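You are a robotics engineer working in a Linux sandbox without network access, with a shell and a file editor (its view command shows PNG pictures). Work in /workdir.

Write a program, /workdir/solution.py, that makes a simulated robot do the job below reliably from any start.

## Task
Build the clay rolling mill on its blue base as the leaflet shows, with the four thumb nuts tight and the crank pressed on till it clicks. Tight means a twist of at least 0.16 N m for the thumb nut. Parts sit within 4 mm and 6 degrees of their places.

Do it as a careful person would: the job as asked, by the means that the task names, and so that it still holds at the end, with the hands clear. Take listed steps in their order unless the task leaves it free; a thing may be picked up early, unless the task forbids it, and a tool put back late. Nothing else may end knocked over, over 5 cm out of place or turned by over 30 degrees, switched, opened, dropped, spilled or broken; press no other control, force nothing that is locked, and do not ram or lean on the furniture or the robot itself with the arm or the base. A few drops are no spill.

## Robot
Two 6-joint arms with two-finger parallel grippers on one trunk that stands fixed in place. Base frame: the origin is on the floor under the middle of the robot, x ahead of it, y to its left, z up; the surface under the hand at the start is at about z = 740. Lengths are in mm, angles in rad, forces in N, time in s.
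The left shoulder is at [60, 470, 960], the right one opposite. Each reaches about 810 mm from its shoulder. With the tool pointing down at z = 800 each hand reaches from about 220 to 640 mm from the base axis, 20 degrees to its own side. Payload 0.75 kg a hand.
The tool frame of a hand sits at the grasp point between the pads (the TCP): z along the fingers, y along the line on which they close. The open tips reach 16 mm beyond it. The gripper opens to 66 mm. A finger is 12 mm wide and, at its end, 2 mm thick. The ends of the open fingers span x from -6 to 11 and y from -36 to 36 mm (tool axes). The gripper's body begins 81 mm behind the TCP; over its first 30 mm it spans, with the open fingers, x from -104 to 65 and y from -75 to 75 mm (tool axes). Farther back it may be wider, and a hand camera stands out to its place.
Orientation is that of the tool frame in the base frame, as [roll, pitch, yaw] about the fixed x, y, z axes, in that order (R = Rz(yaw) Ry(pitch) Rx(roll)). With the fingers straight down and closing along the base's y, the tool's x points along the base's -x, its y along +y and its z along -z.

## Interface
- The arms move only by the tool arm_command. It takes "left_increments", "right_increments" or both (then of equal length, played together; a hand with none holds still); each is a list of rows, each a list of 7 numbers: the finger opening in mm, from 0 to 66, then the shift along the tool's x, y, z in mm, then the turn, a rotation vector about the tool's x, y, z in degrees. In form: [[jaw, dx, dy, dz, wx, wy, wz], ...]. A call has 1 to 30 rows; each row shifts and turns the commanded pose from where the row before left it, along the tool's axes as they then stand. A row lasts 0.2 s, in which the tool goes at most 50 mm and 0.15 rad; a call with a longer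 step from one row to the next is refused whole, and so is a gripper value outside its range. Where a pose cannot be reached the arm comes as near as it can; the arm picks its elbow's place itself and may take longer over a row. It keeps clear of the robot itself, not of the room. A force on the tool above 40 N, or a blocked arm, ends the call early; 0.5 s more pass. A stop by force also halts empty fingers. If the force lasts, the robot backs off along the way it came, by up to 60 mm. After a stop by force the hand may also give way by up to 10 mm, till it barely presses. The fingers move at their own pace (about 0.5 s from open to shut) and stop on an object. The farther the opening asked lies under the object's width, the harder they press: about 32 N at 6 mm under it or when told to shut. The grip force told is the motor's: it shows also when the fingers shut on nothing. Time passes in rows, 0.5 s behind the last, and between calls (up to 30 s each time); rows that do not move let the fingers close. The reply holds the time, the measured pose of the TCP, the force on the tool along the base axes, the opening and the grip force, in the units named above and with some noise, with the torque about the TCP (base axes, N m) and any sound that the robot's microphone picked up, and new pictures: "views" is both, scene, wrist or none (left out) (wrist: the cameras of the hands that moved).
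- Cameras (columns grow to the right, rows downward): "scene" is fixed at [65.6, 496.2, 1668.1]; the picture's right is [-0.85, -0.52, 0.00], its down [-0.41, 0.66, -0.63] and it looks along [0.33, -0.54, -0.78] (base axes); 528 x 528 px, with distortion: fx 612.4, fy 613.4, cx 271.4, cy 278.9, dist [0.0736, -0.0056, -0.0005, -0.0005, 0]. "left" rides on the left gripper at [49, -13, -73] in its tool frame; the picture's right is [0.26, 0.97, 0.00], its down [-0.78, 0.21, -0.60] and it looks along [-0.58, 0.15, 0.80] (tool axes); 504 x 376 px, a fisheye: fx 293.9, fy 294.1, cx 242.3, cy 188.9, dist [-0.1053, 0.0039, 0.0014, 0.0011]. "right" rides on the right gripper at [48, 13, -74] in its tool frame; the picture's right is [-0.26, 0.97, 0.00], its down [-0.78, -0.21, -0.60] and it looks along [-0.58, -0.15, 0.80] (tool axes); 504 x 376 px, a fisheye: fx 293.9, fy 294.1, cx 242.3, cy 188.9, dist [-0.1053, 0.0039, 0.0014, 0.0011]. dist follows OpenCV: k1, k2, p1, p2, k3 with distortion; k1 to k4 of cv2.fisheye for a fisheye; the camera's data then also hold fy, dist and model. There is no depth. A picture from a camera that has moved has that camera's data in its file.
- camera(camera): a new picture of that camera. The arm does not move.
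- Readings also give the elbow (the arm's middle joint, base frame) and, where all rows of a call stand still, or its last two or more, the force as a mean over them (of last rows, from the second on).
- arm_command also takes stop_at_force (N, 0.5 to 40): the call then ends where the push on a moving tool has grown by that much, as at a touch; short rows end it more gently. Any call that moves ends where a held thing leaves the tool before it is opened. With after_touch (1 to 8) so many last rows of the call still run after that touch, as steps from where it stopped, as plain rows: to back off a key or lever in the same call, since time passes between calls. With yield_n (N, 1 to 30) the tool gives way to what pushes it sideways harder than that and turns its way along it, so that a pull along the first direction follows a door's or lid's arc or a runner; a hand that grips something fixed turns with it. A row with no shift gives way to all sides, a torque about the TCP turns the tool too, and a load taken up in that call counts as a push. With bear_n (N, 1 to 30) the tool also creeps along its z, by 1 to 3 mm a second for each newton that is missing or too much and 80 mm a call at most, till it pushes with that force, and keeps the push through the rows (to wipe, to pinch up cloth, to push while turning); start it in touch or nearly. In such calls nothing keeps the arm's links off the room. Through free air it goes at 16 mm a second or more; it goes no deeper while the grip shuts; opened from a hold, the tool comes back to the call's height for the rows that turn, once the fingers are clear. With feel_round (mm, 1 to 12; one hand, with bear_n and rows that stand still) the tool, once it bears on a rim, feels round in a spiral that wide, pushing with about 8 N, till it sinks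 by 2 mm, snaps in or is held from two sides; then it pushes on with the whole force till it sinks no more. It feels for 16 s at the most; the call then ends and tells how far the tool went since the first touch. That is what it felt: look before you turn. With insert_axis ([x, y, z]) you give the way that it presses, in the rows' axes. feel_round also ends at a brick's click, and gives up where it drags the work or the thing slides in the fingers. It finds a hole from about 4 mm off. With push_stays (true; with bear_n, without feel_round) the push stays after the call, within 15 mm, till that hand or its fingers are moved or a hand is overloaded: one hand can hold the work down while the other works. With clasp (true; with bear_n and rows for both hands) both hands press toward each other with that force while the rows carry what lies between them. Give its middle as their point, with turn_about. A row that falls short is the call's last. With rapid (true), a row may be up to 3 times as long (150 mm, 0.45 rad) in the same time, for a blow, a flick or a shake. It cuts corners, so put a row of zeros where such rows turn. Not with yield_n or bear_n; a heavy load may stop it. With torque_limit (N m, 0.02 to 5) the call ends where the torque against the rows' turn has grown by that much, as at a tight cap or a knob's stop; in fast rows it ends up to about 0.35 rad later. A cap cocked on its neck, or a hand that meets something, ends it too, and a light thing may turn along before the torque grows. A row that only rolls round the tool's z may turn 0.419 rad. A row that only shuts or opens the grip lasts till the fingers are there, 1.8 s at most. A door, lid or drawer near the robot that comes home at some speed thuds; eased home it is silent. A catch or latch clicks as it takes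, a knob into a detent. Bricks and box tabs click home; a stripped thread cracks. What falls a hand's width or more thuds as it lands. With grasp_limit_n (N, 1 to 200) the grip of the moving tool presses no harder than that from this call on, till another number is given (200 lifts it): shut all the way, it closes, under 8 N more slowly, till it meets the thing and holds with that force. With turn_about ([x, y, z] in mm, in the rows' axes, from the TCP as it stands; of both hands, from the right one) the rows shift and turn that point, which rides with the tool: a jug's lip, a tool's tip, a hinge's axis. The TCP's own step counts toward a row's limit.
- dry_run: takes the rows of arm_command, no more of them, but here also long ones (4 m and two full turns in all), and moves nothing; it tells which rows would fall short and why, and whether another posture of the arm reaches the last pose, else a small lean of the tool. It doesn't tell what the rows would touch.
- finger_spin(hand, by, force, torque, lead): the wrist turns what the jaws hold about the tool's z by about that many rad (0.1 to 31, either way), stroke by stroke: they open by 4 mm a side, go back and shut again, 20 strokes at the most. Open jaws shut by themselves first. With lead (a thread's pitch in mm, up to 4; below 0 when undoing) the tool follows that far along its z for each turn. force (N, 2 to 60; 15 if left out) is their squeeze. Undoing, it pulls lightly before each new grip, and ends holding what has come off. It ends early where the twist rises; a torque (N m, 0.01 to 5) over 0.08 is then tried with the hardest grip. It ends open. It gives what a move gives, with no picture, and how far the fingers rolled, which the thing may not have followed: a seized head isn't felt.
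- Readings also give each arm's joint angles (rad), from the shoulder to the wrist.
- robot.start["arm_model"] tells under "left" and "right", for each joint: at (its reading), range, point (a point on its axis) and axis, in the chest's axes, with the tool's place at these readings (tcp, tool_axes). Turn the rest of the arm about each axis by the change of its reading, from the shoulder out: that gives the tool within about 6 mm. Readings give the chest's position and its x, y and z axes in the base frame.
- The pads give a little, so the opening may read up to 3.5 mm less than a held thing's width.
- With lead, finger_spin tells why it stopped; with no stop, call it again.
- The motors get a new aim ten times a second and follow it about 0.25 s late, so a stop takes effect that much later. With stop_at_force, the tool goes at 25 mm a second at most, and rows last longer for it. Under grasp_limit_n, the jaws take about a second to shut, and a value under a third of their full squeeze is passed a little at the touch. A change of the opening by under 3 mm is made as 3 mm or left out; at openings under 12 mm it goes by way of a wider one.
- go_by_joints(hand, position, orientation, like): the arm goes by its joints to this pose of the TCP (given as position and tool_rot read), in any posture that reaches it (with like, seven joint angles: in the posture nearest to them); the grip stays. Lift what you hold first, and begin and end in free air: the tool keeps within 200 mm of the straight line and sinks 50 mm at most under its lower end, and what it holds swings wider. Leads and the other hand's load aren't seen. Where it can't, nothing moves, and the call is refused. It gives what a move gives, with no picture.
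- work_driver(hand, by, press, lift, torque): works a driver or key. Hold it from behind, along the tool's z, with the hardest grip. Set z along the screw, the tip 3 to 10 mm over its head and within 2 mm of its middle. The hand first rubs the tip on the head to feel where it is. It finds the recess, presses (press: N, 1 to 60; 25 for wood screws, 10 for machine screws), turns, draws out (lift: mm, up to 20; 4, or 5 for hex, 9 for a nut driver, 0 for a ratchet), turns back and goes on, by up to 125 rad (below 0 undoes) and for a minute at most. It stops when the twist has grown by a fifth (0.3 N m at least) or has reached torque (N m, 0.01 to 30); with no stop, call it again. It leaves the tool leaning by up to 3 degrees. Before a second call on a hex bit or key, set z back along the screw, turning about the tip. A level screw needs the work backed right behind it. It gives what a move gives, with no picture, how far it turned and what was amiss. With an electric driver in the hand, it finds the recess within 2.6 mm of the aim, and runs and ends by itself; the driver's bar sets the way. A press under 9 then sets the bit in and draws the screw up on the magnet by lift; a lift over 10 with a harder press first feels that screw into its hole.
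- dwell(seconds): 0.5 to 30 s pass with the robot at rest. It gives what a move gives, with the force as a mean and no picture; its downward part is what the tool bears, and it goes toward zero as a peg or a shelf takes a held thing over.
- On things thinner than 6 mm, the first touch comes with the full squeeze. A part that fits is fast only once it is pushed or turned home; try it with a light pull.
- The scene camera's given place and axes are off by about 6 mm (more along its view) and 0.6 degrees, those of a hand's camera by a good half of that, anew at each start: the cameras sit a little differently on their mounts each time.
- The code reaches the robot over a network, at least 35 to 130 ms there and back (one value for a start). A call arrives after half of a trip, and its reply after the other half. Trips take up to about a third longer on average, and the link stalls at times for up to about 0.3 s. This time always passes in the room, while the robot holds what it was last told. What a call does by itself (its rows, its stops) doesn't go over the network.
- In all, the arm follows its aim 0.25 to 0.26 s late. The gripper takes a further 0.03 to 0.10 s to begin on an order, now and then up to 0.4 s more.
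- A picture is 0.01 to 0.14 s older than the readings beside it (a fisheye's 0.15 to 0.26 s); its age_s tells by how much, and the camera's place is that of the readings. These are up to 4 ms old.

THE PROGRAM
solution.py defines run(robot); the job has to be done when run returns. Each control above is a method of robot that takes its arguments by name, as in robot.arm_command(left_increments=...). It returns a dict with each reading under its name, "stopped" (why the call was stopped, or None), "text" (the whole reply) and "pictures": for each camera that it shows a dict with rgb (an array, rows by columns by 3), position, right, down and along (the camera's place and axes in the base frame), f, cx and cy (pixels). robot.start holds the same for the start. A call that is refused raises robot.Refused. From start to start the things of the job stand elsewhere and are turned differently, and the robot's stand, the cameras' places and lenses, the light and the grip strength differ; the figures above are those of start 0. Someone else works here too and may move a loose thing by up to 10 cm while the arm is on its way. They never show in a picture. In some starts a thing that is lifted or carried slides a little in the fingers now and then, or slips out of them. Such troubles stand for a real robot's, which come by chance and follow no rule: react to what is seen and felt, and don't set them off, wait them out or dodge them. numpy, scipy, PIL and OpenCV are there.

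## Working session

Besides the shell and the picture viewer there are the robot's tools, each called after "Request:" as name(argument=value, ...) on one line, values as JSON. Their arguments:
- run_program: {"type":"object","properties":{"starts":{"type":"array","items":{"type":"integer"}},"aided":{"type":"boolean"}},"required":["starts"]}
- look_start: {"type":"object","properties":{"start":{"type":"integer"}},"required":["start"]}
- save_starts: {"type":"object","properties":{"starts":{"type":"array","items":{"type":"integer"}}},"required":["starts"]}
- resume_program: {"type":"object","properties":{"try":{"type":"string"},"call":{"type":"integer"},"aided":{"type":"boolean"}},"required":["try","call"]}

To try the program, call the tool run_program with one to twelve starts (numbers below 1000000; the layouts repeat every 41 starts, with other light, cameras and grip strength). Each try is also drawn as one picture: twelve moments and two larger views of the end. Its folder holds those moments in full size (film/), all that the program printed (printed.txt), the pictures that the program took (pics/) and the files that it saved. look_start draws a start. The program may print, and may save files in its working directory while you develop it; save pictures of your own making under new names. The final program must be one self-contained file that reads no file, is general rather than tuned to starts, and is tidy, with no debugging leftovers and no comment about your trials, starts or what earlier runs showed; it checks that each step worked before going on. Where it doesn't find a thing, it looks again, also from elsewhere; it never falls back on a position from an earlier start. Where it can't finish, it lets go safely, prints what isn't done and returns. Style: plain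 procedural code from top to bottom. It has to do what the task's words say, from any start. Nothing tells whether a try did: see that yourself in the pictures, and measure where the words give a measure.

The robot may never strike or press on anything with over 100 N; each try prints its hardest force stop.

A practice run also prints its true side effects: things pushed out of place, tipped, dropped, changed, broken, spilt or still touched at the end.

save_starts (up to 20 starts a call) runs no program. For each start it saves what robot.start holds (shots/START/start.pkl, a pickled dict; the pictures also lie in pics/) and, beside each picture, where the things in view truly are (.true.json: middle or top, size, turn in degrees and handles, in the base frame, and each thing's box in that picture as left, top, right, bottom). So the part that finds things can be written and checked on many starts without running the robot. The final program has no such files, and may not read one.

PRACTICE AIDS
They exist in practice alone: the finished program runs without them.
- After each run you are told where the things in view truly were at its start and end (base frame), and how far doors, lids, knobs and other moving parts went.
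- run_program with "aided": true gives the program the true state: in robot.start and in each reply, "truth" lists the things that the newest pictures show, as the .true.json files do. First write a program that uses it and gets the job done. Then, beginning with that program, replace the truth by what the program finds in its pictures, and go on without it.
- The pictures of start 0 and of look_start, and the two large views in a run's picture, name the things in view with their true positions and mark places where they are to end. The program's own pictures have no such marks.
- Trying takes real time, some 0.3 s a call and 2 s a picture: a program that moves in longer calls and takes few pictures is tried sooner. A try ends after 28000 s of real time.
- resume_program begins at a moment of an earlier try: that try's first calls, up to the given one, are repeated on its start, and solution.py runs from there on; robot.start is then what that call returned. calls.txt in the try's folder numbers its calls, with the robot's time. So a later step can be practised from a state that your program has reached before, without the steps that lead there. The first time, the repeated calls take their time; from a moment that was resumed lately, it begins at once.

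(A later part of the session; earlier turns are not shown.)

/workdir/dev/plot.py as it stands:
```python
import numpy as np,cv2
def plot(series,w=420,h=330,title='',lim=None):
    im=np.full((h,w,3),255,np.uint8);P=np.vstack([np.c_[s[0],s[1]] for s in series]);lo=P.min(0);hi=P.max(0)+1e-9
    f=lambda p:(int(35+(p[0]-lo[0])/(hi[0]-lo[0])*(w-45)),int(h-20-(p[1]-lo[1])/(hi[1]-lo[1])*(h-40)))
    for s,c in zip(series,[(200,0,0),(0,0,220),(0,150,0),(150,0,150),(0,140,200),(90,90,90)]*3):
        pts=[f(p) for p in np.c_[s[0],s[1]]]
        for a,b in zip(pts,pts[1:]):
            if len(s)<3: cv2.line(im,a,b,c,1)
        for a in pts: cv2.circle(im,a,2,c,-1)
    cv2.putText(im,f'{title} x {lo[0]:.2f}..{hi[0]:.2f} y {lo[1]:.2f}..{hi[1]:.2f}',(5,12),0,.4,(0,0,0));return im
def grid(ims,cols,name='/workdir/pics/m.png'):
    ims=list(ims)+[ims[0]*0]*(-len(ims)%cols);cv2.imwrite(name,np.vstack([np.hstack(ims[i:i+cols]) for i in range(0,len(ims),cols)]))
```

```bash
cd /workdir; cat dev/src/d_kit.py dev/src/e_see.py
```

```text
# ---------------------------------------------------------------- the kit's shapes

def box(x, y, z, colour=None):
    low, high = np.array([x, y, z], float).T
    return Record(form="box", a=low, b=high, colour=colour)


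def rod(a, b, r, colour=None):
    return Record(form="rod", a=np.array(a, float), b=np.array(b, float), r=r, colour=colour)


def across(n):
    u = unit(np.cross(n, X if abs(n[0]) < 0.8 else Y))
    return u, np.cross(n, u)


def line(a, b, gap=3.0):
    """Points on an edge, each with the edge's direction."""
    a, b = np.array(a, float), np.array(b, float)
    count = max(2, round(norm(b - a) / gap))
    return np.c_[a + (np.arange(count)[:, None] + 0.5) / count * (b - a), np.tile(unit(b - a), (count, 1))]


def ring(centre, n, r, gap=3.0):
    u, v = across(n)
    angle = np.linspace(0, 2 * np.pi, max(12, int(6.3 * r / gap)), endpoint=False)[:, None]
    return np.c_[centre + r * (np.cos(angle) * u + np.sin(angle) * v), np.cos(angle) * v - np.sin(angle) * u]


def edges_of(solid):
    if solid.form == "rod":
        return np.vstack([ring(end, unit(solid.b - solid.a), solid.r) for end in (solid.a, solid.b)])
    corners = [np.where(high, solid.b, solid.a) for high in product((0, 1), repeat=3)]
    return np.vstack([line(corners[k], corners[k | bit]) for k in range(8) for bit in (1, 2, 4) if not k & bit])


def skin_of(solid, gap=5.0):
    """Points on the faces of a solid."""
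    if solid.form == "rod":
        n = unit(solid.b - solid.a)
        rings = [ring(c, n, solid.r, gap) for c in line(solid.a, solid.b, gap)[:, :3]]
        rings += [ring(c, n, 0.7 * solid.r, gap) for c in (solid.a, solid.b)]
        return np.vstack(rings)[:, :3]
    marks = [line(X * a, X * b, gap)[:, 0] for a, b in zip(solid.a, solid.b)]
    return np.array([p for k in range(3) for p in product(*marks[:k], (solid.a[k], solid.b[k]), *marks[k + 1:])])


def distance(solids, P):
    """Distance of each point from the nearest of the solids; below zero inside."""
    nearest = np.full(len(P), 1e3)
    for s in solids:
        if s.form == "box":
            out = np.maximum(s.a - P, P - s.b)
        else:
            n, Q = unit(s.b - s.a), P - (s.a + s.b) / 2
            out = np.c_[np.abs(Q @ n) - norm(s.b - s.a) / 2, np.linalg.norm(Q - np.outer(Q @ n, n), axis=1) - s.r]
        nearest = np.minimum(nearest, np.linalg.norm(np.maximum(out, 0), axis=1) + np.minimum(out.max(1), 0))
    return nearest


def make_kind(name, count, solids, marks=(), lies=0.0, period=np.pi):
    """marks: edges of holes; lies: height of its origin when at rest; period: turn after which it looks alike."""
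    kind = Record(name=name, count=count, solids=solids, lies=lies, period=period)
    kind.rims = [edges_of(s)[:, :3] for s in solids]
    kind.edges = np.vstack([edges_of(s) for s in solids] + list(marks))
    skins = [skin_of(s) for s in solids]
    kind.skin = np.vstack(skins)
    kind.paint = np.concatenate([[s.colour or ""] * len(p) for s, p in zip(solids, skins)])
    kind.cloud = np.vstack(kind.rims + skins)
    kind.middle = (kind.cloud.min(0) + kind.cloud.max(0)) / 2
    kind.radius = np.linalg.norm(kind.cloud - kind.middle, axis=1).max()
    kind.colour = solids[0].colour
    return kind


PLATE, STUD_TOP, STUD_X, STUD_Y, POCKET_X = 14.0, 126.0, 27.0, 66.3, 45.0
PAIR = (-1, 1)


def make_block(name, height, colour):
    holes = [ring(np.array([s * STUD_X, 0, height]), Z, 4.3, 2) for s in PAIR]
    return make_kind(name, 2, [box((-39, 39), (-10, 10), (0, height), colour)], holes)


def make_roller(name, journal, colour):
    solids = [rod((0, -54.5, 0), (0, 54.5, 0), 16, colour), rod((0, -journal, 0), (0, 78, 0), 3.8)]
    return make_kind(name, 1, solids, lies=22.0, period=np.pi if journal == 78 else 2 * np.pi)


POCKET = [(-10.6, -30.7), (10.6, -30.7), (10.6, 30.7), (-10.6, 30.7)]
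BASE = make_kind("base", 1, [box((-75, 75), (-90, 90), (0, PLATE), "blue")] + [
    rod((s * STUD_X, t * STUD_Y, PLATE), (s * STUD_X, t * STUD_Y, STUD_TOP - 3), 3.8) for s in PAIR for t in PAIR], [
    line((s * POCKET_X + a[0], a[1], PLATE), (s * POCKET_X + b[0], b[1], PLATE))
    for s in PAIR for a, b in zip(POCKET, POCKET[1:] + POCKET)])
BEARING = make_block("bearing block", 30, "black")
SPACER = make_block("spacer", 37, "red")
CAP = make_block("cap", 30, "yellow")
IDLER = make_roller("idle roller", 78, "white")
DRIVER = make_roller("drive roller", 98, "green")
BOARD = make_kind("feed board", 2, [
    box((-26, 26), (-52, 52), (49, 54), "wood"), box((-9.5, 9.5), (-29.5, 29.5), (0, 49), "wood"),
    box((-26, 26), (-52, -44.3), (54, 70), "wood"), box((-26, 26), (44.3, 52), (54, 70), "wood")])
NUT = make_kind("thumb nut", 4, [rod(Z * 6.5, Z * 17.8, 12.5, "yellow"), rod(Z * 0, Z * 6.5, 7.5, "yellow")],
                [ring(Z * 17.8, Z, 3.7, 2)], period=0.1)
CRANK = make_kind("crank", 1, [
    rod((45, -25, 0), (45, -53.8, 0), 10.3, "orange"), rod((0, 0, 0), (0, -18, 0), 10.5, "black"),
    box((-10, 55), (-24, -18), (-9.5, 9.5), "black")], [ring(np.zeros(3), Y, 4.5, 2)], lies=11.0, period=2 * np.pi)
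KINDS = [BASE, BOARD, DRIVER, IDLER, SPACER, CAP, CRANK, BEARING, NUT]
# The wooden rest is placed from the rollers that lie on it.
REST = make_kind("roller rest", 1, [box((-60, 60), (-37, 37), (0, 12))])

# One finger, from its pad outward, as two convex pieces.
FINGER = [np.array([(9.5, -0.5, 17.5), (-2, -0.5, 17.5), (9.5, 2.5, 17.5), (-28, 6, -56), (-28, 24, -56),
                    (19, 0, -38), (20.5, 26, -38)]),
          np.array([(x, y, z) for y in (3.5, 25.5) for x, z in (
              (19, -36), (24.5, -39.5), (27, -46), (26.5, -53), (23, -75), (-28, -75), (-28, -55))])]


# ---------------------------------------------------------------- pictures

def project(lens, P):
    r = np.hypot(P[:, 0], P[:, 1]) + 1e-9
    angle = np.minimum(np.arctan2(r, P[:, 2]), 1.35)
    bent = angle * np.polyval([*lens["dist"][::-1], 1], angle ** 2) / r
    return np.c_[lens["cx"] + lens["f"] * bent * P[:, 0], lens["cy"] + lens["fy"] * bent * P[:, 1]]


def ray(lens, uv):
    v = (uv - np.array([lens["cx"], lens["cy"]])) / [lens["f"], lens["fy"]]
    angles = np.linspace(0, 1.35, 200)
    angle = np.interp(norm(v), angles * np.polyval([*lens["dist"][::-1], 1], angles ** 2), angles)
    return np.r_[np.sin(angle) * unit(v), np.cos(angle)]


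def pixels(image, uv):
    """Values at these pixels; zero outside the picture."""
    u, v = np.round(uv).astype(int).T
    inside = (u >= 0) & (v >= 0) & (u < image.shape[1]) & (v < image.shape[0])
    return np.where(inside, image[v * inside, u * inside], np.zeros(1, image.dtype))


def fill(image, uv):
    cv2.fillConvexPoly(image, cv2.convexHull(np.round(uv * 4).astype(np.int32)), 1, shift=2)


def grow(mask, by):
    return cv2.dilate(mask.astype(np.uint8), np.ones((2 * by + 1, 2 * by + 1), np.uint8)) > 0


def open_view(picture):
    smooth = cv2.GaussianBlur(picture["rgb"].astype(np.float32), (0, 0), 0.7)
    red, green, blue = np.moveaxis(16 * np.sqrt(smooth + 8), 2, 0)
    v, u = np.mgrid[:smooth.shape[0], :smooth.shape[1]]
    free = (u > 2) & (v > 2) & (u < u.max() - 2) & (v < v.max() - 2)
    free &= np.hypot(u - picture["cx"], v - picture["cy"]) < 262
    tones = np.dstack([(red + green + blue) / 3, 1.3 * (red - green), 1.1 * (blue - (red + green) / 2)])
    return Record(lens=picture, smooth=smooth, tones=tones, free=free)


def hide_fingers(view, arm):
    mask = np.zeros(view.free.shape, np.uint8)
    for side, piece in product(PAIR, FINGER):
        corners = apply(inverse(arm.mount), (piece + Y * arm.gap / 2) * [1, side, 1])
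        for k in range(len(corners)):
            for other in corners[:k]:
                fill(mask, project(view.lens, np.vstack([np.linspace(corners[k], other, 4), corners.mean(0)])))
    view.free &= ~grow(mask, 2)


def sort_colours(view, arm):
    """Masks of the kit's colours, judged against the grey of the table."""
    image = cv2.GaussianBlur(view.smooth, (0, 0), 0.7) + 4
    sample = image[view.free][::5]
    tint = np.log(sample / sample[:, 1:2]) - np.log(arm.grey / arm.grey[1])
    table = sample[(np.abs(tint).max(1) < (0.06 if arm.knows_grey else 0.2)) & (sample[:, 1] > 55)]
    if len(table) > 600:
        arm.grey, arm.knows_grey = np.median(table, 0), True
    red, light, blue = np.moveaxis(np.log(image / arm.grey), 2, 0)
    red, blue = red - light, blue - light
    view.tints = np.dstack([red, blue, light])
    hue, strength = np.arctan2(blue, red) / DEG, np.hypot(red, blue)

    def tinted(low, high, least):
        return (hue > low) & (hue < high) & (strength > least)

    view.colours = {
        "blue": tinted(108, 160, 0.1), "green": tinted(-160, -115, 0.15), "red": tinted(-22, 12, 0.35),
        "orange": tinted(-46, -24, 0.3) | tinted(-65, -24, 0.66), "yellow": tinted(-110, -67, 0.25),
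        "wood": tinted(-67, -47, 0.22) & (strength < 0.66), "black": (strength < 0.16) & (light < -0.45),
        "white": (strength < 0.15) & (light > 0.2), "grey": (strength < 0.08) & (light > -0.6) & (light < 0.25)}


def hidden(solids, eye, P):
    """Which of the points lie behind or in one of the solids."""
    d = P - eye
    d[np.abs(d) < 1e-9] = 1e-9
    result = np.zeros(len(P), bool)
    for s in solids:
        if s.form == "box":
            t0, t1 = (s.a + 0.15 - eye) / d, (s.b - 0.15 - eye) / d
            enter, leave = np.minimum(t0, t1).max(1), np.maximum(t0, t1).min(1)
        else:
            n = unit(s.b - s.a)
            along, speed = (eye - s.a) @ n, d @ n + 1e-9
            off, drift = eye - s.a - along * n, d - speed[:, None] * n
            a, b = (drift ** 2).sum(1) + 1e-9, drift @ off
            root = np.sqrt(np.maximum(b * b - a * (off @ off - (s.r - 0.15) ** 2), 0))
            t0, t1 = (0.15 - along) / speed, (norm(s.b - s.a) - 0.15 - along) / speed
            enter = np.maximum((-b - root) / a, np.minimum(t0, t1))
            leave = np.minimum((-b + root) / a, np.maximum(t0, t1))
        result |= (enter < leave) & (enter < 1) & (leave > 0)
    return result


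def in_sight(view, kind, C, P, others):
    """Which points of a thing at C, in the camera's frame, the picture can show."""
    Q = apply(C, P)
    seen = (Q[:, 2] > 10) & pixels(view.free, project(view.lens, Q))
    seen[seen] = ~hidden(kind.solids, inverse(C)[:3, 3], P[seen])
    for other, back in others:
        seen[seen] = ~hidden(other.solids, back[:3, 3], apply(back, Q[seen]))
    return seen


def outline(kind, eye):
    edges = [kind.edges]
    for s in kind.solids:
        if s.form == "rod":
            n = unit(s.b - s.a)
            out = eye - s.a - n * (n @ (eye - s.a))
            sine = s.r / norm(out)
            for side in PAIR if sine < 0.95 else ():
                flank = s.r * (unit(out) * sine + side * np.cross(n, unit(out)) * np.sqrt(1 - sine ** 2))
                edges.append(line(s.a + flank, s.b + flank))
    return np.vstack(edges)


def silhouette(view, kind, C, colour=None):
    mask = np.zeros(view.free.shape, np.uint8)
    for solid, rim in zip(kind.solids, kind.rims):
        Q = apply(C, rim)
        if colour in (None, solid.colour) and (Q[:, 2] > 5).any():
            fill(mask, project(view.lens, Q[Q[:, 2] > 5]))
    return mask > 0


def edge_points(view, C, edges):
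    """Pixels of edge points, the normals there, and how a step of the thing shifts them along these."""
    P = edges[:, :3]
    uv = project(view.lens, apply(C, P))
    slopes = np.stack([(project(view.lens, apply(C, P + 0.01 * axis)) - uv) / 0.01 for axis in (X, Y, Z)], 2)
    along = np.einsum("nij,nj->ni", slopes, edges[:, 3:])
    normal = along[:, ::-1] * [1, -1] / (np.linalg.norm(along, axis=1)[:, None] + 1e-9)
    J = np.einsum("ni,nij->nj", normal, slopes)
    return uv, normal, np.c_[J, np.cross(P, J)]


def find_edges(view, uv, normal, span):
    """How far along its normal each point's edge lies, and how clear it is."""
    gap = 0.5 if span < 8 else 1.0
    steps = np.arange(-span - 2 * gap, span + 2.01 * gap, gap)
    profile = 0
    for aside in (-1.5, 0, 1.5):
        at = (uv + aside * normal[:, ::-1] * [1, -1])[:, None] + steps[:, None] * normal[:, None]
        profile = profile + cv2.remap(view.tones, at.astype(np.float32), None, cv2.INTER_LINEAR,
                                      borderMode=cv2.BORDER_REPLICATE) / 3
    slope = np.linalg.norm(profile[:, 2:] - profile[:, :-2], axis=2) / (2 * gap)
    before, here, after, steps = slope[:, :-2], slope[:, 1:-1], slope[:, 2:], steps[2:-2]
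    score = np.sqrt(here) * (here >= before) * (here >= after) * np.exp(-0.5 * (steps / (0.8 * span)) ** 2)
    best = np.arange(len(uv)), score.argmax(1)
    a, b, c = before[best], here[best], after[best]
    offset = steps[best[1]] + gap * np.clip(0.5 * (a - c) / np.minimum(a - 2 * b + c, -1e-6), -0.5, 0.5)
    return offset, np.clip((b - 1.2) / 4, 0, 1) * (score[best] > 0)


def find_mount(arm, picture):
    """The hand camera's true place on the gripper, from the edges of the open fingers."""
    given = frame(np.array([picture["right"], picture["down"], picture["along"]]).T, picture["position"])
    given = from_step(to_step(inverse(arm.read) @ given))
    finger = np.vstack([line((-4.18, 0.9, 8), (-23.84, 6.36, -46), 2.5), line((7.9, 0.08, 16.9), (2.6, 0.08, 16.9), 0.9),
                        line((10, 5.06, 10), (16.02, 18.03, -20), 1.7)]) + np.r_[Y * arm.gap / 2, 0, 0, 0]
    edges = np.vstack([finger, finger * [1, -1, 1, 1, -1, 1]])
    view, firmness, best = open_view(picture), np.diag(np.r_[[3.0] * 3, [0.004] * 3] ** -2), (-1, None)
    for guess in [np.zeros(3), *(3 * np.eye(3)), *(-3 * np.eye(3))]:
        step = np.r_[guess, 0, 0, 0]
        for span in (16, 14, 10, 8, 6, 4, 3, 2, 2):
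            uv, normal, J = edge_points(view, inverse(given) @ from_step(step), edges)
            offset, weight = find_edges(view, uv, normal, span)
            weight *= pixels(view.free, uv) / (1 + (4 * offset / span) ** 2)
            step += np.linalg.solve(J.T @ (weight[:, None] * J) + firmness, J.T @ (weight * offset) - firmness @ step)
        if weight.sum() > best[0]:
            best = weight.sum(), step
    return inverse(from_step(best[1])) @ given


# ---------------------------------------------------------------- where things are
#
# One Kalman filter holds the errors of both arms and the poses of all things. A thing's pose is
# kept relative to what carries it: the table, an arm or the base.

ARM_STATE = len(ARM_SPREAD)


def slot(job, item):
    if item.kind is None:
        first = ARM_STATE * (item is job.arms[1])
        return slice(first, first + ARM_STATE)
    first = 2 * ARM_STATE + 6 * [t is item for t in job.things].index(True)
    return slice(first, first + 6)


def place_of(item):
    if item is None:
        return np.eye(4)
    return true_pose(item) if item.kind is None else place_of(item.carrier) @ item.pose


def spot(item):
    return place_of(item)[:3, 3]


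def loosen(job, thing, mm, degrees, afresh=False):
    """Widens what is known of a thing's pose, by these spreads along and about the room's axes."""
    own, R = slot(job, thing), place_of(thing)[:3, :3]
    if afresh:
        job.doubt[own], job.doubt[:, own] = 0, 0
    axes = np.kron(np.eye(2), R.T) * np.r_[np.ones(3) * mm, np.ones(3) * degrees * DEG]
    job.doubt[own, own] += axes @ axes.T


def put_on_table(job, thing, T, mm, degrees):
    thing.carrier, thing.pose = None, T
    give = 1.5 if thing.kind in (IDLER, DRIVER, CRANK) else 0.15
    loosen(job, thing, (mm, mm, give), (give, give, degrees), afresh=True)


def add_thing(job, kind, T, mm, degrees):
    thing = Record(kind=kind, seen=0, missed=0, seen_at=-1, long_end=0.0, fitted=False, number=job.count)
    job.count += 1
    job.things.append(thing)
    job.doubt = np.pad(job.doubt, (0, 6))
    put_on_table(job, thing, T, mm, degrees)
    return thing


def forget(job, thing):
    own = slot(job, thing)
    job.doubt = np.delete(np.delete(job.doubt, own, 0), own, 1)
    job.things = [t for t in job.things if t is not thing]


def adjoint(T):
    R = T[:3, :3]
    return np.block([[R, np.cross(T[:3, 3], R.T).T], [np.zeros((3, 3)), R]])


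def sensitivity(job, item):
    """How the filter's state moves an arm's tool or a thing, in its own axes."""
    A = np.zeros((6, len(job.doubt)))
    if item.kind is None:
        if item.slopes is None:
            back = inverse(true_pose(item))
            item.slopes = np.array([to_step(back @ true_pose(item, None, item.errors + 1e-5 * e)) / 1e-5
                                    for e in np.eye(ARM_STATE)]).T
        A[:, slot(job, item)] = item.slopes
        return A
    A[:, slot(job, item)] = np.eye(6)
    return A if item.carrier is None else A + adjoint(inverse(item.pose)) @ sensitivity(job, item.carrier)


def expect(job, arm, thing):
    """A thing's pose in the camera, its sensitivity and its covariance."""
    T = inverse(true_pose(arm)) @ place_of(thing)
    A = sensitivity(job, thing) - adjoint(inverse(T)) @ sensitivity(job, arm)
    floor = np.diag(np.r_[[0.25] * 3, [0.25 / thing.kind.radius] * 3] ** 2)
    return inverse(arm.mount) @ T, A, A @ job.doubt @ A.T + floor


def best_shift(view, shape, colour, span):
    """The shift in the picture that lays a shape best over a colour's mask, and how well it lies there."""
    x, y, w, h = cv2.boundingRect(shape.astype(np.uint8))
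    if w == 0:
        return np.zeros(2), -1.0
    pad = span + 4
    window = np.pad(colour, pad)[y:y + h + 2 * pad, x:x + w + 2 * pad] - 0.4
    window *= np.pad(view.free, pad)[y:y + h + 2 * pad, x:x + w + 2 * pad]
    shape = np.pad(shape[y:y + h, x:x + w], 4)
    stencil = (1.5 * shape - 0.5 * grow(shape, 4)) / shape.sum()
    score = cv2.matchTemplate(window.astype(np.float32), stencil.astype(np.float32), cv2.TM_CCORR)
    _, best, _, at = cv2.minMaxLoc(score - 0.03 * ((np.indices(score.shape) / span - 1) ** 2).sum(0))
    return np.array(at, float) - span, best


def colour_share(view, kind, C, others, shape):
    """The share of a thing's visible faces that has its colour."""
    thin = max(1, len(kind.skin) // 500)
    P, paint = kind.skin[::thin], kind.paint[::thin]
    uv = project(view.lens, apply(C, P))
    seen = in_sight(view, kind, C, P, others) & (paint != "") & pixels(~grow(~shape, 1), uv)
    hits = sum(pixels(view.colours[c], uv[seen & (paint == c)]).sum() for c in set(paint[seen]))
    return hits / max(1, seen.sum())


def fit(job, view, arm, thing):
    """Fits a thing's edges to the picture, starting from where it is expected."""
    kind = thing.kind
    C0, A, S = expect(job, arm, thing)
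    middle, camera, others = apply(C0, kind.middle), inverse(true_pose(arm) @ arm.mount), []
    for other in job.things:
        C = camera @ place_of(other)
        centre = apply(C, other.kind.middle)
        wide = sum(np.arcsin(min(1, k.radius / norm(c))) for k, c in ((kind, middle), (other.kind, centre)))
        if other is not thing and unit(centre) @ unit(middle) > np.cos(wide):
            others.append((other.kind, inverse(C)))
    step, C, edges = np.zeros(6), C0, None
    for lap in range(20):
        if lap % 3 == 0:
            edges = outline(kind, inverse(C)[:3, 3])
            edges = edges[in_sight(view, kind, C, edges[:, :3], others)]
            if len(edges) < 14:
                return None
        uv, normal, J = edge_points(view, C, edges)
        if lap == 0:
            unsure = np.percentile(np.sqrt(np.einsum("ni,ij,nj->n", J, S, J)), 85)
            span = np.clip(2 * unsure + 1.5, 2, 14)
        if lap == 0 and unsure > 3 and thing.carrier is None:
            shape = silhouette(view, kind, C, kind.colour)
            offset = normal @ best_shift(view, shape, view.colours[kind.colour], int(min(3 * unsure, 45)))[0]
            weight = np.full(len(uv), 0.05)
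        else:
            offset, clear = find_edges(view, uv, normal, span)
            weight = clear / (1 + (3 * offset / span) ** 2) / (0.3 * span) ** 2
        H = J.T @ (weight[:, None] * J)
        evidence = J.T @ (weight * offset) + H @ step
        pull = np.linalg.solve(np.eye(6) + H @ S, evidence)
        moved, step = np.abs(J @ (S @ pull - step)).max(), S @ pull
        C = C0 @ from_step(step)
        if lap > 0 and span == 2 and moved < 0.15:
            break
        if lap > 0 and (moved < 0.08 * span or lap % 4 == 0):
            span = max(0.68 * span, 2)
    shape = silhouette(view, kind, C)
    rim = ~(pixels(shape, uv + 2.5 * normal) & pixels(shape, uv - 2.5 * normal))
    rim = rim if rim.sum() > 8 else np.ones(len(uv), bool)
    whole = ~hidden(kind.solids, inverse(C)[:3, 3], kind.edges[:, :3])
    return Record(C=C, H=H, slope=evidence - H @ step, others=others, surprise=np.sqrt(step @ pull), shape=shape,
                  share=colour_share(view, kind, C, others, shape), range=norm(middle),
                  support=np.mean(((np.abs(offset) < 1.3) & (clear > 0.3))[rim]),
                  shown=in_sight(view, kind, C, kind.edges[whole, :3], others).mean())


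def absorb(job, arm, thing, result, change):
    """Adds what one fit says to the change that the filter's state still has to make."""
    C, A, S = expect(job, arm, thing)
    gain = job.doubt @ A.T @ np.linalg.inv(np.eye(6) + result.H @ S)
    job.doubt = job.doubt - gain @ result.H @ A @ job.doubt
    job.doubt = (job.doubt + job.doubt.T) / 2
    return change + gain @ (result.slope + result.H @ (to_step(inverse(C) @ result.C) - A @ change))


def commit(job, change):
    for arm in job.arms:
        arm.errors, arm.slopes = arm.errors + change[slot(job, arm)], None
    for thing in job.things:
        thing.pose = thing.pose @ from_step(change[slot(job, thing)])


def fade(job, arm):
    """The passing part of an arm's error is lost as the arm moves on."""
    mm, degrees = apart(arm.faded_at, arm.read)
    keep, last = 0.85 * np.exp(-(mm + 3 * degrees) / 80), slot(job, arm).stop
    own = slice(last - 6, last)
    arm.errors[-6:] *= keep
    job.doubt[own] *= keep
    job.doubt[:, own] *= keep
    job.doubt[own, own] += (1 - keep ** 2) * np.diag(ARM_SPREAD[-6:] ** 2)
    arm.faded_at, arm.slopes = arm.read, None
    return own, keep


def convincing(result, strict=False):
    if result is None:
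        return False
    if strict:
        return result.share > 0.6 and result.support > 0.72 and result.shown > 0.5 and result.surprise < 5
    return result.share > 0.4 and result.support > 0.55 and result.shown > 0.12 and result.surprise < 5.5


def accept(job, view, arm, thing, result):
    commit(job, absorb(job, arm, thing, result, np.zeros(len(job.doubt))))
    view.fits.append((thing, result))
    thing.seen, thing.missed, thing.seen_at = thing.seen + 1, 0, job.looks
    view.known |= grow(result.shape, 2)
    if thing.kind is DRIVER and thing.carrier is None:
        check_long_end(view, thing, result)
        if thing.long_end < 0:
            thing.long_end *= -1
            put_on_table(job, thing, thing.pose @ spin(Z * np.pi), 1, 1)


def fit_loosely(job, view, arm, thing, mm, degrees):
    """Tries whether a thing has been shifted a little; if it is not found so, nothing changes."""
    before = job.doubt.copy()
    loosen(job, thing, (mm, mm, 0), (0, 0, degrees))
    result = fit(job, view, arm, thing)
    if convincing(result, strict=True):
        return result
    job.doubt = before
    return None


def track(job, view, arm, thing):
    result = fit(job, view, arm, thing)
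    in_view = result is not None and result.shown > 0.55 and result.range < 480
    if in_view and not convincing(result) and thing.carrier is None:
        result = fit_loosely(job, view, arm, thing, 6, 8) or result
    if convincing(result):
        accept(job, view, arm, thing, result)
    elif in_view and thing.carrier is None:
        thing.missed += 2 if result.share < 0.25 else 1
        if thing.missed >= min(thing.seen, 2 if result.range < 260 else 3):
            forget(job, thing)
    elif result is not None and result.share > 0.4:
        view.known |= grow(result.shape, 2)


def on_plane(view, camera, uv, height):
    direction = camera[:3, :3] @ ray(view.lens, uv)
    return camera[:3, 3] + direction * (height - camera[2, 3]) / min(direction[2], -0.05)


def in_work_area(p):
    return 170 < p[0] < 720 and abs(p[1]) < 640


def discover(job, view, arm, kind):
    """Looks for things of a kind in those patches of its colour that nothing known explains."""
    camera = true_pose(arm) @ arm.mount
    colour = view.colours[kind.colour] & view.free & ~view.known
    depth = cv2.distanceTransform(cv2.morphologyEx(colour.astype(np.uint8), cv2.MORPH_CLOSE, np.ones((3, 3))),
                                  cv2.DIST_L2, 3)
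    core = kind.rims[0].mean(0)
    for _ in range(25):
        _, thick, _, seed = cv2.minMaxLoc(depth)
        if thick < 2.5:
            return
        cv2.circle(depth, seed, int(2 * thick + 8), 0, -1)
        p = on_plane(view, camera, seed, TABLE + kind.lies + core[2])
        scale = view.lens["f"] / norm(p - camera[:3, 3])
        if not in_work_area(p) or scale < 0.6 or not 0.1 * kind.radius < thick / scale < kind.radius + 5:
            continue
        best = (0.33, None)
        for yaw in np.arange(0, kind.period, 12 * DEG):
            T = frame(turn(Z * yaw), p) @ shift(-core)
            shape = silhouette(view, kind, inverse(camera) @ T, kind.colour)
            offset, score = best_shift(view, shape, colour, int(0.6 * kind.radius * scale) + 3)
            if kind is CRANK:
                hub = silhouette(view, kind, inverse(camera) @ T, "black")
                score += best_shift(view, hub, view.colours["black"], 3)[1] - 0.3
            if score > best[0]:
                best = score, shift(on_plane(view, camera, seed + offset, p[2]) - p) @ T
        if best[1] is None:
            continue
        clashing = [t for t in job.things if t.kind is not REST and distance(
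            kind.solids, apply(inverse(best[1]) @ place_of(t), t.kind.skin)).min() < -4]
        if any(t.seen_at == job.looks or t.carrier is not None for t in clashing if t.kind.radius > 0.5 * kind.radius):
            continue
        thing = add_thing(job, kind, best[1], 4, 7)
        result = fit(job, view, arm, thing)
        if not convincing(result, strict=True) or not stands_out(view, kind, result.shape):
            forget(job, thing)
            continue
        loosen(job, thing, (25, 25, 0), (0, 0, 6))
        accept(job, view, arm, thing, result)
        depth[view.known] = 0
        for other in clashing:
            if other.carrier is None:
                forget(job, other)


def stands_out(view, kind, shape):
    """Whether a shape lies on the bare table and its colour ends with it."""
    around = grow(shape, 8) & ~grow(shape, 3) & view.free & ~view.known
    return (view.colours["grey"][around].sum() > 0.4 * around.sum()
            and view.colours[kind.colour][around].sum() < 0.25 * around.sum())


def check_long_end(view, thing, result):
    """Gathers, picture by picture, at which end the drive roller's long journal lies."""
    votes = []
    for end in PAIR:
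        tip = Record(edges=np.zeros((0, 6)), solids=[rod(Y * end * 83, Y * end * 97, 3.6)])
        edges = outline(tip, inverse(result.C)[:3, 3])
        if len(edges) == 0 or not in_sight(view, DRIVER, result.C, edges[:, :3] * [1.2, 1, 1.2], result.others).all():
            return
        votes.append(find_edges(view, *edge_points(view, result.C, edges)[:2], 2)[1].mean())
    thing.long_end += votes[0] - votes[1]


def study(job, arm, picture):
    """Brings all that is known up to date with one picture of a hand's camera."""
    fade(job, arm)
    job.looks += 1
    view = open_view(picture)
    view.known, view.fits = np.zeros_like(view.free), []
    hide_fingers(view, arm)
    sort_colours(view, arm)
    for thing in sorted(job.things, key=lambda t: (t.carrier is not None, t.missed, -t.kind.radius)):
        if thing.kind is not REST:
            track(job, view, arm, thing)
    for kind in KINDS:
        if not (kind is BASE and of_kind(job, BASE)) and (kind is BASE or arm.knows_base):
            discover(job, view, arm, kind)
        arm.knows_base |= any(t.seen_at == job.looks for t in of_kind(job, BASE))
    return view


def of_kind(job, kind):
    return sorted((t for t in job.things if t.kind is kind), key=lambda t: (t.missed - t.seen))


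def upright(thing):
    return frame(turn(Z * heading(thing.pose)), [*thing.pose[:2, 3], TABLE + thing.kind.lies])


def study_all(job, replies):
    """Works through the first pictures twice, and after each pass solves for arms and things at once."""
    for trust in (1.0, 0.25):
        job.things, job.doubt, fits = [], np.diag(np.tile(trust * ARM_SPREAD, 2) ** 2), []
        for arm, reply in replies:
            take_readings(arm, reply)
            fits.append(study(job, arm, reply["pictures"][arm.name]).fits)
        for _ in range(4):
            job.doubt = np.pad(np.diag(np.tile(ARM_SPREAD, 2) ** 2), (0, 6 * len(job.things)))
            change = np.zeros(len(job.doubt))
            for arm in job.arms:
                arm.errors[-6:] = 0
                change[slot(job, arm)] = -arm.errors
            for thing in job.things:
                put_on_table(job, thing, upright(thing), 60, 20)
            for (arm, reply), own in zip(replies, fits):
                take_readings(arm, reply)
                passing, keep = fade(job, arm)
                change[passing] *= keep
                for thing, result in own:
                    if known(job, thing) and apart(expect(job, arm, thing)[0], result.C)[1] < 20:
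                        change = absorb(job, arm, thing, result, change)
            commit(job, change)


def known(job, thing):
    return any(t is thing for t in job.things)
```

```bash
cd /workdir; cat dev/src/f_plan.py; cat dev/off.py dev/t5.py dev/e8.py dev/t3.py
```

```text
# ---------------------------------------------------------------- planning grips and paths

EASY_REACH, FULL_REACH = 530.0, 588.0
HAND = [box((-28, 28), (-77, 77), (-125, -81)), box((-32, 32), (-32, 32), (-235, -125)),
        box((-106, -28), (-25, 25), (-140, -87)), box((28, 66), (-26, 26), (-100, -70))]
HAND_CORNERS = np.vstack([list(product(*zip(s.a, s.b))) for s in HAND])
GRID = np.array(list(product(np.arange(150, 800, 10), np.arange(-600, 610, 10), [TABLE])))


def make_holds(points, width, leans, closes_along_x=False):
    """Ways to hold a thing, as tool frames in its own frame, with the lean about the closing line."""
    base = pointing((0, 0, 0), 90.0 * closes_along_x)
    return [Record(tool=shift(p) @ base @ spin(Y * lean * DEG), width=width, lean=lean,
                   cost=cost + abs(lean) / 20 + (lean / 35) ** 2) for p, cost in points for lean in leans]


def equip_kinds():
    """Gives each kind its holds, the turns that leave it alike, and the tilts that closing fingers may give it."""
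    leans, half_turn = (0, 10, -10, 20, -20, 30, -30, 40, -40, 50), [np.eye(4), spin(Z * np.pi)]
    for kind in KINDS:
        kind.alike, kind.tilts = half_turn, []
    for kind in (BEARING, SPACER, CAP):
        top = kind.solids[0].b[2]
        kind.holds = make_holds([((x, 0, top + up), abs(x) / 8 + abs(up + 4) / 12)
                                 for x in (0, -15, 15) for up in (-4, 1)], 20, leans)
        kind.tilts = [(spin(-X * s * a * DEG, Y * s * 10), a / 5) for s in PAIR for a in (12, 24)]
    for kind in (IDLER, DRIVER):
        kind.holds = make_holds([((0, y, 8), abs(y) / 20) for y in (0, -20, 20)], 32, leans[:7], True)
        kind.holds += [Record(**{**vars(h), "tool": spin(Z * np.pi) @ h.tool}) for h in kind.holds]
        kind.alike = [spin(Y * a * DEG) for a in (0, 15, -15)]
    IDLER.alike = IDLER.alike + [spin(Z * np.pi) @ S for S in IDLER.alike]
    BOARD.holds = make_holds([((0, y, 60), abs(y) / 20) for y in (0, -14, 14, -28, 28)], 52, leans, True)
    BOARD.holds += make_holds([((0, s * 48.2, 74), 3) for s in PAIR], 7.7, leans)
    NUT.holds = make_holds([((0, 0, 20.5), 0)], 25, (0,)) + make_holds([((0, 0, 18), 0)], 25, (10, 20, 30, 40, 50))
    NUT.alike = [spin(Z * a * DEG) for a in range(0, 360, 20)]
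    CRANK.holds = make_holds([((0, -7, 7), 0)], 21, (20, 30, 40), True)
    CRANK.holds += make_holds([((22, -21, 8), 2)], 6, leans)
    CRANK.holds += [Record(**{**vars(h), "tool": h.tool @ spin(Z * np.pi)}) for h in CRANK.holds]
    CRANK.alike = [np.eye(4)]


equip_kinds()


def strain(arm, T):
    """How awkward a pose is for an arm; infinite where it cannot get there."""
    far = reach(arm, T)
    if far > FULL_REACH:
        return np.inf
    q = joints_of(arm, T)
    room = min((q - JOINT_LOW).min(), (JOINT_HIGH - q).min())
    return np.inf if room < 0 else (max(0, far - EASY_REACH) / 28) ** 2 + max(0, 1 - room / 0.3) * 2 + abs(q[5]) / 4


def cloud_of(things):
    return np.vstack([np.zeros((0, 3))] + [apply(place_of(t), t.kind.cloud) for t in things])


def obstacles(job, *leave_out):
    return cloud_of([t for t in job.things if not any(t is o for o in leave_out) and not in_hand(t)])


def in_hand(thing):
    return thing.carrier is not None and thing.carrier.kind is None


def hand_distance(Q, gap):
    """Distance of points, given in the tool frame, from the hand."""
    x, y, back = Q[:, 0] - 3, np.abs(Q[:, 1]) - gap / 2, 17 - Q[:, 2]
    width = np.maximum(-x - np.minimum(5 + 0.36 * back, 31), x - np.minimum(6.5 + 0.27 * back, 24))
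    out = np.c_[0.95 * width, np.maximum(-y, 0.92 * (y - np.minimum(2.2 + 0.43 * back, 26))), np.abs(back - 49) - 49]
    finger = np.linalg.norm(np.maximum(out, 0), axis=1) + np.minimum(out.max(1), 0)
    return np.minimum(finger, distance(HAND, Q))


def clearance(job, T, gap, cloud, load=None):
    """How far the hand at T, and the thing that it holds, keep from the table, the leaflet and the points."""
    tips = [(x, s * (gap / 2 + 2), 17) for x in (-2, 9) for s in PAIR]
    corners = apply(T, np.vstack([tips, HAND_CORNERS]))
    low, high = corners.min(0) - 30, corners.max(0) + 30
    room = min(corners[:4, 2].min() - TABLE + 2, corners[4:, 2].min() - TABLE - 8)
    facing = corners[np.abs(corners[:, 1] - job.leaflet[1]) < 230]
    if len(facing):
        room = min(room, (job.leaflet[0] + 0.3 * (facing[:, 2] - TABLE) - facing[:, 0]).min())
    near = cloud[((cloud > low) & (cloud < high)).all(1)]
    if len(near):
        room = min(room, hand_distance(apply(inverse(T), near), gap).min())
    if load is not None:
        carried = T @ load.pose
        near = cloud[np.linalg.norm(cloud - apply(carried, load.kind.middle), axis=1) < load.kind.radius + 30]
        room = min(room, apply(carried, load.kind.cloud)[:, 2].min() - TABLE,
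                   distance(load.kind.solids, apply(inverse(carried), near)).min(initial=30))
    return room


def crowding(room):
    return np.inf if room < 1.0 else 2 * max(0, 1 - room / 5) ** 2


def backed(T, by):
    return T @ shift(-Z * by)


def way_to_take(job, arm, kind, T, hold, cloud):
    """The best tool pose for taking a thing at T with this hold."""
    options = []
    for S, (tilt, extra) in product(kind.alike, [(np.eye(4), 0)] + kind.tilts):
        tool = T @ tilt @ S @ hold.tool
        options.append((strain(arm, tool) + extra + norm(S[:2, 2]), tool, tilt, S))
    best = Record(cost=np.inf)
    for cost, tool, tilt, S in sorted(options, key=lambda o: o[0]):
        if cost >= best.cost:
            break
        for spare in (26, 18) if norm(tilt[:2, 2]) > 0 else (14, 9):
            jaw = min(66, hold.width + spare)
            room = min(clearance(job, backed(tool, by), jaw, cloud) for by in (0, 20, 45))
            if cost + crowding(room) + (spare == 9) < best.cost:
                best = Record(cost=cost + crowding(room) + (spare == 9), arm=arm, hold=hold, jaw=jaw,
                              tool=inverse(T) @ tool, held=inverse(S @ hold.tool))
            if room > 4:
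                break
    return best


def way_to_put(job, arm, goals, tool, width, cloud, drops=(0,), rise=25):
    """The best of the goal poses for a thing that is held with the tool at `tool` in its frame."""
    best = Record(cost=np.inf)
    for cost, k in sorted((strain(arm, shift(Z * rise) @ T @ tool) + extra, k) for k, (T, extra) in enumerate(goals)):
        T = goals[k][0]
        for drop in drops:
            if cost + drop / 8 < best.cost:
                room = min(clearance(job, shift(Z * (drop + up)) @ T @ tool, width + 6, cloud) for up in (0, rise / 2))
                if cost + drop / 8 + crowding(room) < best.cost:
                    best = Record(cost=cost + drop / 8 + crowding(room), goal=T, drop=drop)
    return best


def alike_goals(kind, T):
    if kind is CRANK and T[2, 3] > TABLE + 40:
        return [(T @ spin(Y * a * DEG), abs(a) / 30) for a in range(-45, 46, 15)]
    return [(T @ S, norm(S[:2, 2])) for S in kind.alike]


def way_to_fit(job, arm, kind, seat, tool, width, cloud):
    """The best way of bringing a held thing to its seat on the mill."""
    T = place_of(job.base) @ seat
    lean = np.arccos(min(1, -tool[2, 2])) / DEG
    if kind is NUT and lean > 5 or kind is BOARD and width < 20 or kind is CRANK and width < 15:
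        return Record(cost=np.inf)
    drops = (0, 4, 8, 12) if kind in (BEARING, SPACER, CAP) else (0,)
    rise = 20 if kind in (NUT, CRANK) else 0.6 * (TABLE + STUD_TOP - T[2, 3])
    return way_to_put(job, arm, alike_goals(kind, T), tool, width, cloud, drops, rise)


def fitting_holds(job, kind, seat, cloud):
    """The holds with which an arm could fit a thing of this kind, best first."""
    ways = [(hold.cost + way_to_fit(job, arm, kind, seat, hold.tool, hold.width, cloud).cost, arm, hold)
            for arm in job.arms for hold in kind.holds if abs(hold.lean) <= 20 or kind is CRANK]
    return sorted((w for w in ways if w[0] < np.inf), key=lambda w: w[0])


def direct_way(job, kind, T, fitting, cloud):
    """The best way of taking a thing at T that also suits its seat."""
    best = Record(cost=np.inf)
    cloud = np.vstack([cloud, apply(T, kind.cloud)])
    for cost, arm, hold in fitting:
        if cost < best.cost:
            way = way_to_take(job, arm, kind, T, hold, cloud)
            way.cost += cost
            best = way if way.cost < best.cost else best
    return best


def bare_table(job):
    """A map of how far each place is from anything but the bare table."""
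    bare = (job.bare >= 1) & (job.bare >= 0.7 * job.watched)
    bare = cv2.morphologyEx(np.pad(bare.reshape(65, -1), 1).astype(np.uint8), cv2.MORPH_CLOSE, np.ones((3, 3)))
    bare[[0, -1]], bare[:, [0, -1]] = 0, 0
    return 10 * cv2.distanceTransform(bare, cv2.DIST_L2, 5)[1:-1, 1:-1].ravel() - 5


def grid_index(P):
    cell = np.clip(np.round((P[:, :2] - GRID[0, :2]) / 10).astype(int), 0, (64, 120))
    return cell[:, 0] * 121 + cell[:, 1]


def free_table(job, cloud):
    """A map of how far each place is from the table's edge and from all these points."""
    free = np.ones(len(GRID), np.uint8)
    free[grid_index(cloud)] = 0
    return np.minimum(10 * cv2.distanceTransform(free.reshape(65, -1), cv2.DIST_L2, 5).ravel() - 5, bare_table(job))


def way_round(job, thing, fitting, keep_clear):
    """A way of taking a thing and a free place to set it down, from where it can then be fitted."""
    kind, cloud = thing.kind, obstacles(job, thing)
    whole = obstacles(job)
    takes = [way_to_take(job, arm, kind, place_of(thing), hold, whole) for arm in job.arms for hold in kind.holds]
    takes = sorted((w for w in takes if w.cost < np.inf), key=lambda w: w.cost + w.hold.cost)
    takes = [next(w for w in takes if (w.arm.name, w.hold.lean) == key)
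             for key in dict.fromkeys((w.arm.name, w.hold.lean) for w in takes)][:9]
    free, later = free_table(job, np.vstack([cloud, keep_clear])), np.vstack([cloud, keep_clear])
    options = []
    for p, yaw in product(GRID[free > 25][::7], np.arange(0, kind.period, 30 * DEG)):
        T = frame(turn(Z * yaw), p + Z * (16 if kind in (IDLER, DRIVER) else kind.lies))
        room = free[grid_index(apply(T, kind.cloud[::9]))].min()
        if room >= 15:
            second = min([c + least_strain(arm, kind, T, hold) for c, arm, hold in fitting[:3]])
            if second < np.inf:
                second += 2 * max(0, 1 - room / 35) + norm(p - spot(thing)) / 300
                options += [(w.cost + w.hold.cost + second + least_strain(w.arm, kind, T, w.hold), second, w, T)
                            for w in takes]
    best = Record(cost=np.inf)
    for bound, second, way, T in sorted(options, key=lambda o: o[0])[:250]:
        if bound >= best.cost - 0.3:
            break
        put = way_to_put(job, way.arm, alike_goals(kind, T), way.hold.tool, way.hold.width + 4, cloud)
        if put.cost < np.inf:
            onward = direct_way(job, kind, T, fitting[:6], later).cost
            cost = way.cost + way.hold.cost + put.cost + max(onward, second)
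            best = Record(cost=cost, take=way, goal=T) if cost < best.cost else best
    return best


def least_strain(arm, kind, T, hold):
    if norm(T[:3, 3] - arm.shoulder) > FULL_REACH + 60 + 3 * abs(hold.lean):
        return np.inf
    return min(strain(arm, T @ S @ hold.tool) for S in kind.alike[::1 + (kind is NUT)])


def within_reach(arm, T):
    wrist = T[:3, 3] - arm.links[2] * T[:3, 2] - arm.shoulder
    allowed = np.sqrt(FULL_REACH ** 2 - wrist[2] ** 2)
    return shift(-unit(wrist * [1, 1, 0]) * max(0, norm(wrist[:2]) - allowed)) @ T


def path_to(job, arm, T):
    """A joint path to T that rises as far as needed to pass over everything."""
    here, cloud = true_pose(arm), obstacles(job)
    load = arm.held
    least = min(12, *(clearance(job, end, arm.jaw, cloud, load) - 0.5 for end in (here, T)))
    path = straight(arm, here, T)
    if apart(here, T)[1] < 25 and apart(here, T)[0] < 120 and all(
            clearance(job, true_pose(arm, q), arm.jaw, cloud, load) > least for q in path):
        return path
    for lift in range(0, 260, 20):
        A, B = (within_reach(arm, shift(Z * (max(here[2, 3], T[2, 3]) + lift - end[2, 3])) @ end) for end in (here, T))
        first, last = joints_for(arm, A), joints_for(arm, B)
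        middle = list(np.linspace(first, last, int(np.abs(last - first).max() / 0.05) + 2))
        if all(clearance(job, true_pose(arm, q), arm.jaw, cloud, load) > 15 for q in middle):
            break
    return straight(arm, here, A) + middle + straight(arm, B, T)

import glob,pickle,sys,time,json
exec(''.join(open(f).read() for f in sorted(glob.glob('/workdir/dev/src/[a-y]*.py'))))
np.set_printoptions(suppress=True,linewidth=170,precision=2)
NAMES={'rolling mill base':BASE,'bearing block':BEARING,'spacer block':SPACER,'cap block':CAP,'idle roller':IDLER,'drive roller':DRIVER,'feed board':BOARD,'thumb nut':NUT,'hand crank':CRANK,'roller rest':REST}
def tpose(t):
    k=NAMES[t['name']];c=np.array(t['centre']);y=t['yaw']*DEG
    if k in(IDLER,DRIVER): return frame(turn(Z*(y+np.pi)),c)@shift([0,10*(k is DRIVER),0])
    if k is CRANK: return frame(turn(Z*y),c)@shift([-22.5,27,0])
    return frame(turn(Z*(y+np.pi/2)),[c[0],c[1],740])
def alltruth(log):
    T={}
    for r in log:
        tr=r.get('truth',[]);tr=tr['things'] if isinstance(tr,dict) else tr
        for t in tr:
            if t['name'] in NAMES: T[(t['name'],round(t['centre'][0]/4),round(t['centre'][1]/4))]=t
    return [(NAMES[t['name']],tpose(t)) for t in T.values()]
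def newjob(start):
    job=Record(arms=[make_arm(start,h) for h in('left','right')],things=[],count=0,doubt=np.diag(np.tile(ARM_SPREAD,2)**2),looks=0,robot=None)
    for a in job.arms: a.mount=find_mount(a,start['pictures'][a.name])
    return job
def overlay(job,view,arm,sc=1.25,things=None):
    im=cv2.resize((255*(view.lens['rgb'][:,:,::-1]/255.)**.75).astype(np.uint8),None,fx=sc,fy=sc,interpolation=cv2.INTER_CUBIC)
    cam=inverse(true_pose(arm)@arm.mount);sc_=[(t,cam@place_of(t)) for t in job.things]
    for t,C in sc_:
        e=outline(t.kind,inverse(C)[:3,3]);e=e[in_sight(view,t.kind,C,e[:,:3],[(o.kind,inverse(D)) for o,D in sc_ if o is not t])]
        if len(e):
            for q in project(view.lens,apply(C,e[:,:3])): cv2.circle(im,tuple(np.round(((q+.5)*sc-.5)*4).astype(int)),3,(255,0,255) if t.seen_at==job.looks else (0,255,255),-1,cv2.LINE_AA,2)
    return im
from off import *
def truthjob(s):
    st=pickle.load(open(f'/workdir/shots/{s}/start.pkl','rb'))
    job=Record(arms=[make_arm(st,h) for h in('left','right')],things=[],count=0,doubt=np.diag(np.tile(ARM_SPREAD,2)**2),looks=0,robot=None)
    for k,T in alltruth([dict(truth=json.load(open(f'/workdir/shots/{s}/pics/000_{c}.true.json'))) for c in('scene','left','right')]): add_thing(job,k,T,1,1)
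    if not of_kind(job,BASE): add_thing(job,BASE,shift([470,50,740]),1,1)
    job.base=of_kind(job,BASE)[0];b=spot(job.base);job.leaflet=(b[0]+185,b[1])
    ymin=min(spot(t)[1] for t in job.things)-40
    job.watched=np.ones(len(GRID));job.bare=1.*((GRID[:,0]>b[0]-230)&(GRID[:,0]<b[0]+185)&(GRID[:,1]>ymin)&(GRID[:,1]<480))
    return job
if __name__=='__main__':
  for s in range(40):
    job=truthjob(s);cl=obstacles(job);out=[];t0=time.time()
    for t in job.things:
        if t.kind in(BASE,REST): continue
        D=min(norm((spot(t)-a.shoulder)[:2]) for a in job.arms)
        if D<520 and norm(spot(t)[:2]-spot(job.base)[:2])>190: continue
        w=min((way_to_take(job,a,t.kind,place_of(t),h,cl) for a in job.arms for h in t.kind.holds),key=lambda w:w.cost+(w.hold.cost if w.cost<1e9 else 0))
        if w.cost>1e9: out.append(f'NONE {t.kind.name[:7]} {(spot(t)-spot(job.base))[:2].round()} D{D:.0f} y{heading(t.pose)/DEG:.0f}')
        elif w.cost+w.hold.cost>5.5: out.append(f'{t.kind.name[:5]} D{D:.0f} c{w.cost+w.hold.cost:.0f} l{w.hold.lean} tip{np.arcsin(abs(w.tool[2,1]))/DEG:.0f}')
    if out: print(s,round(time.time()-t0),'; '.join(out),flush=True)
SURVEY=[((300,70,965),-15,0),((390,120,965),-50,5),((400,210,960),0,-10),((270,220,945),10,-10),((260,420,945),0,-10),((420,420,950),0,-10),((520,320,960),-25,-10),((450,150,965),-100,10),((330,120,930),40,10)]
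def run(robot):
    import sys,pickle,time;sys.stdout=open('out.txt','w')
    job=Record(robot=robot,arms=[make_arm(robot.start,h) for h in('left','right')]);log=[robot.start]
    def go(arm,T):
        q=joints_of(arm,T);follow(job,arm,np.linspace(arm.joints,q,8)[1:]);print(arm.name,reach(arm,T).__round__(),(arm.read[:3,3]-T[:3,3]).round(1),job.reply['stopped'])
    go(job.arms[1],pointing([230,-400,1000]))
    for arm in job.arms:
        s=arm.side
        for p,yaw,lean in SURVEY:
            go(arm,pointing(np.array(p)*[1,s,1],yaw*s,lean));rest(job,arm,views='wrist');log.append(job.reply)
        T=pointing([230,400*s,1000]);go(arm,T)
    arm=job.arms[0];T=pointing([300,300,950],20,10)
    from scipy.spatial.transform import Rotation
    r=robot.go_by_joints(hand='left',position=T[:3,3].tolist(),orientation=Rotation.from_matrix(T[:3,:3]).as_euler('xyz').tolist());note_reply(job,r);arm.command=T;print(r['text'][-600:],r['clock'])
    go(arm,pointing([400,200,950]));go(arm,pointing([230,400,1000]))
    pickle.dump(log,open('log.pkl','wb'));sys.stdout.flush()
from off import *
from plot import grid
rec=[];ims=[]
for d in sorted(glob.glob('/workdir/runs/'+sys.argv[1])):
    log=pickle.load(open(d+'/log.pkl','rb'));job=newjob(log[0]);t0=time.time();tr=alltruth(log)
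    if len(tr)<10: tr=alltruth([dict(truth=json.load(open(f'/workdir/shots/{int(d.split("start")[1])%41}/pics/000_{c}.true.json'))) for c in('scene','left','right')])
    study_all(job,[(job.arms['right' in r['pictures']],r) for r in log[1:]])
    D=[];miss=[];used=set();print([(t.kind.name[:4],*spot(t)[:2].round(),t.seen) for t in job.things] if len(job.things)<10 else '',end='')
    pr=[(spot(t)[:2],T[:2,3]) for k,T in tr for t in job.things if t.kind is k and norm(spot(t)-T[:3,3])<35]
    a,b=np.array(pr).transpose(1,0,2);ca,cb=a.mean(0),b.mean(0);an=np.angle((((a-ca)@[1,1j])*np.conj((b-cb)@[1,1j])).sum());G=shift([*ca,0])@spin(Z*an)@shift([*-cb,0]);tr=[(k,G@T) for k,T in tr];print((ca-cb).round(),end=' ')
    for k,T in tr:
        if k is REST: continue
        c=[t for t in job.things if t.kind is k and norm(apply(t.pose,k.middle)-apply(T,k.middle))<15]
        if not c: miss.append((k.name,T[:2,3].round()));continue
        t=c[0];used.add(t.number);dy=(heading(t.pose)-heading(T)+k.period/2)%k.period-k.period/2
        D.append([*(apply(t.pose,k.middle)-apply(T,k.middle)),dy/DEG*(k is not NUT),t.seen])
    D=np.array(D)
    print(d[-8:],round(time.time()-t0),'err',np.abs(D[:,:4]-np.median(D[:,:4],0)).max(0),'sd',np.sqrt(np.diag(job.doubt)[56:58]),'minseen',D[:,4].min(),'MISS',miss,'EXTRA',[(t.kind.name,spot(t)[:2].round(),t.seen) for t in job.things if t.number not in used],flush=True)
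if len(sys.argv)>2: grid([ims[int(i)] for i in sys.argv[2:]],3)
```

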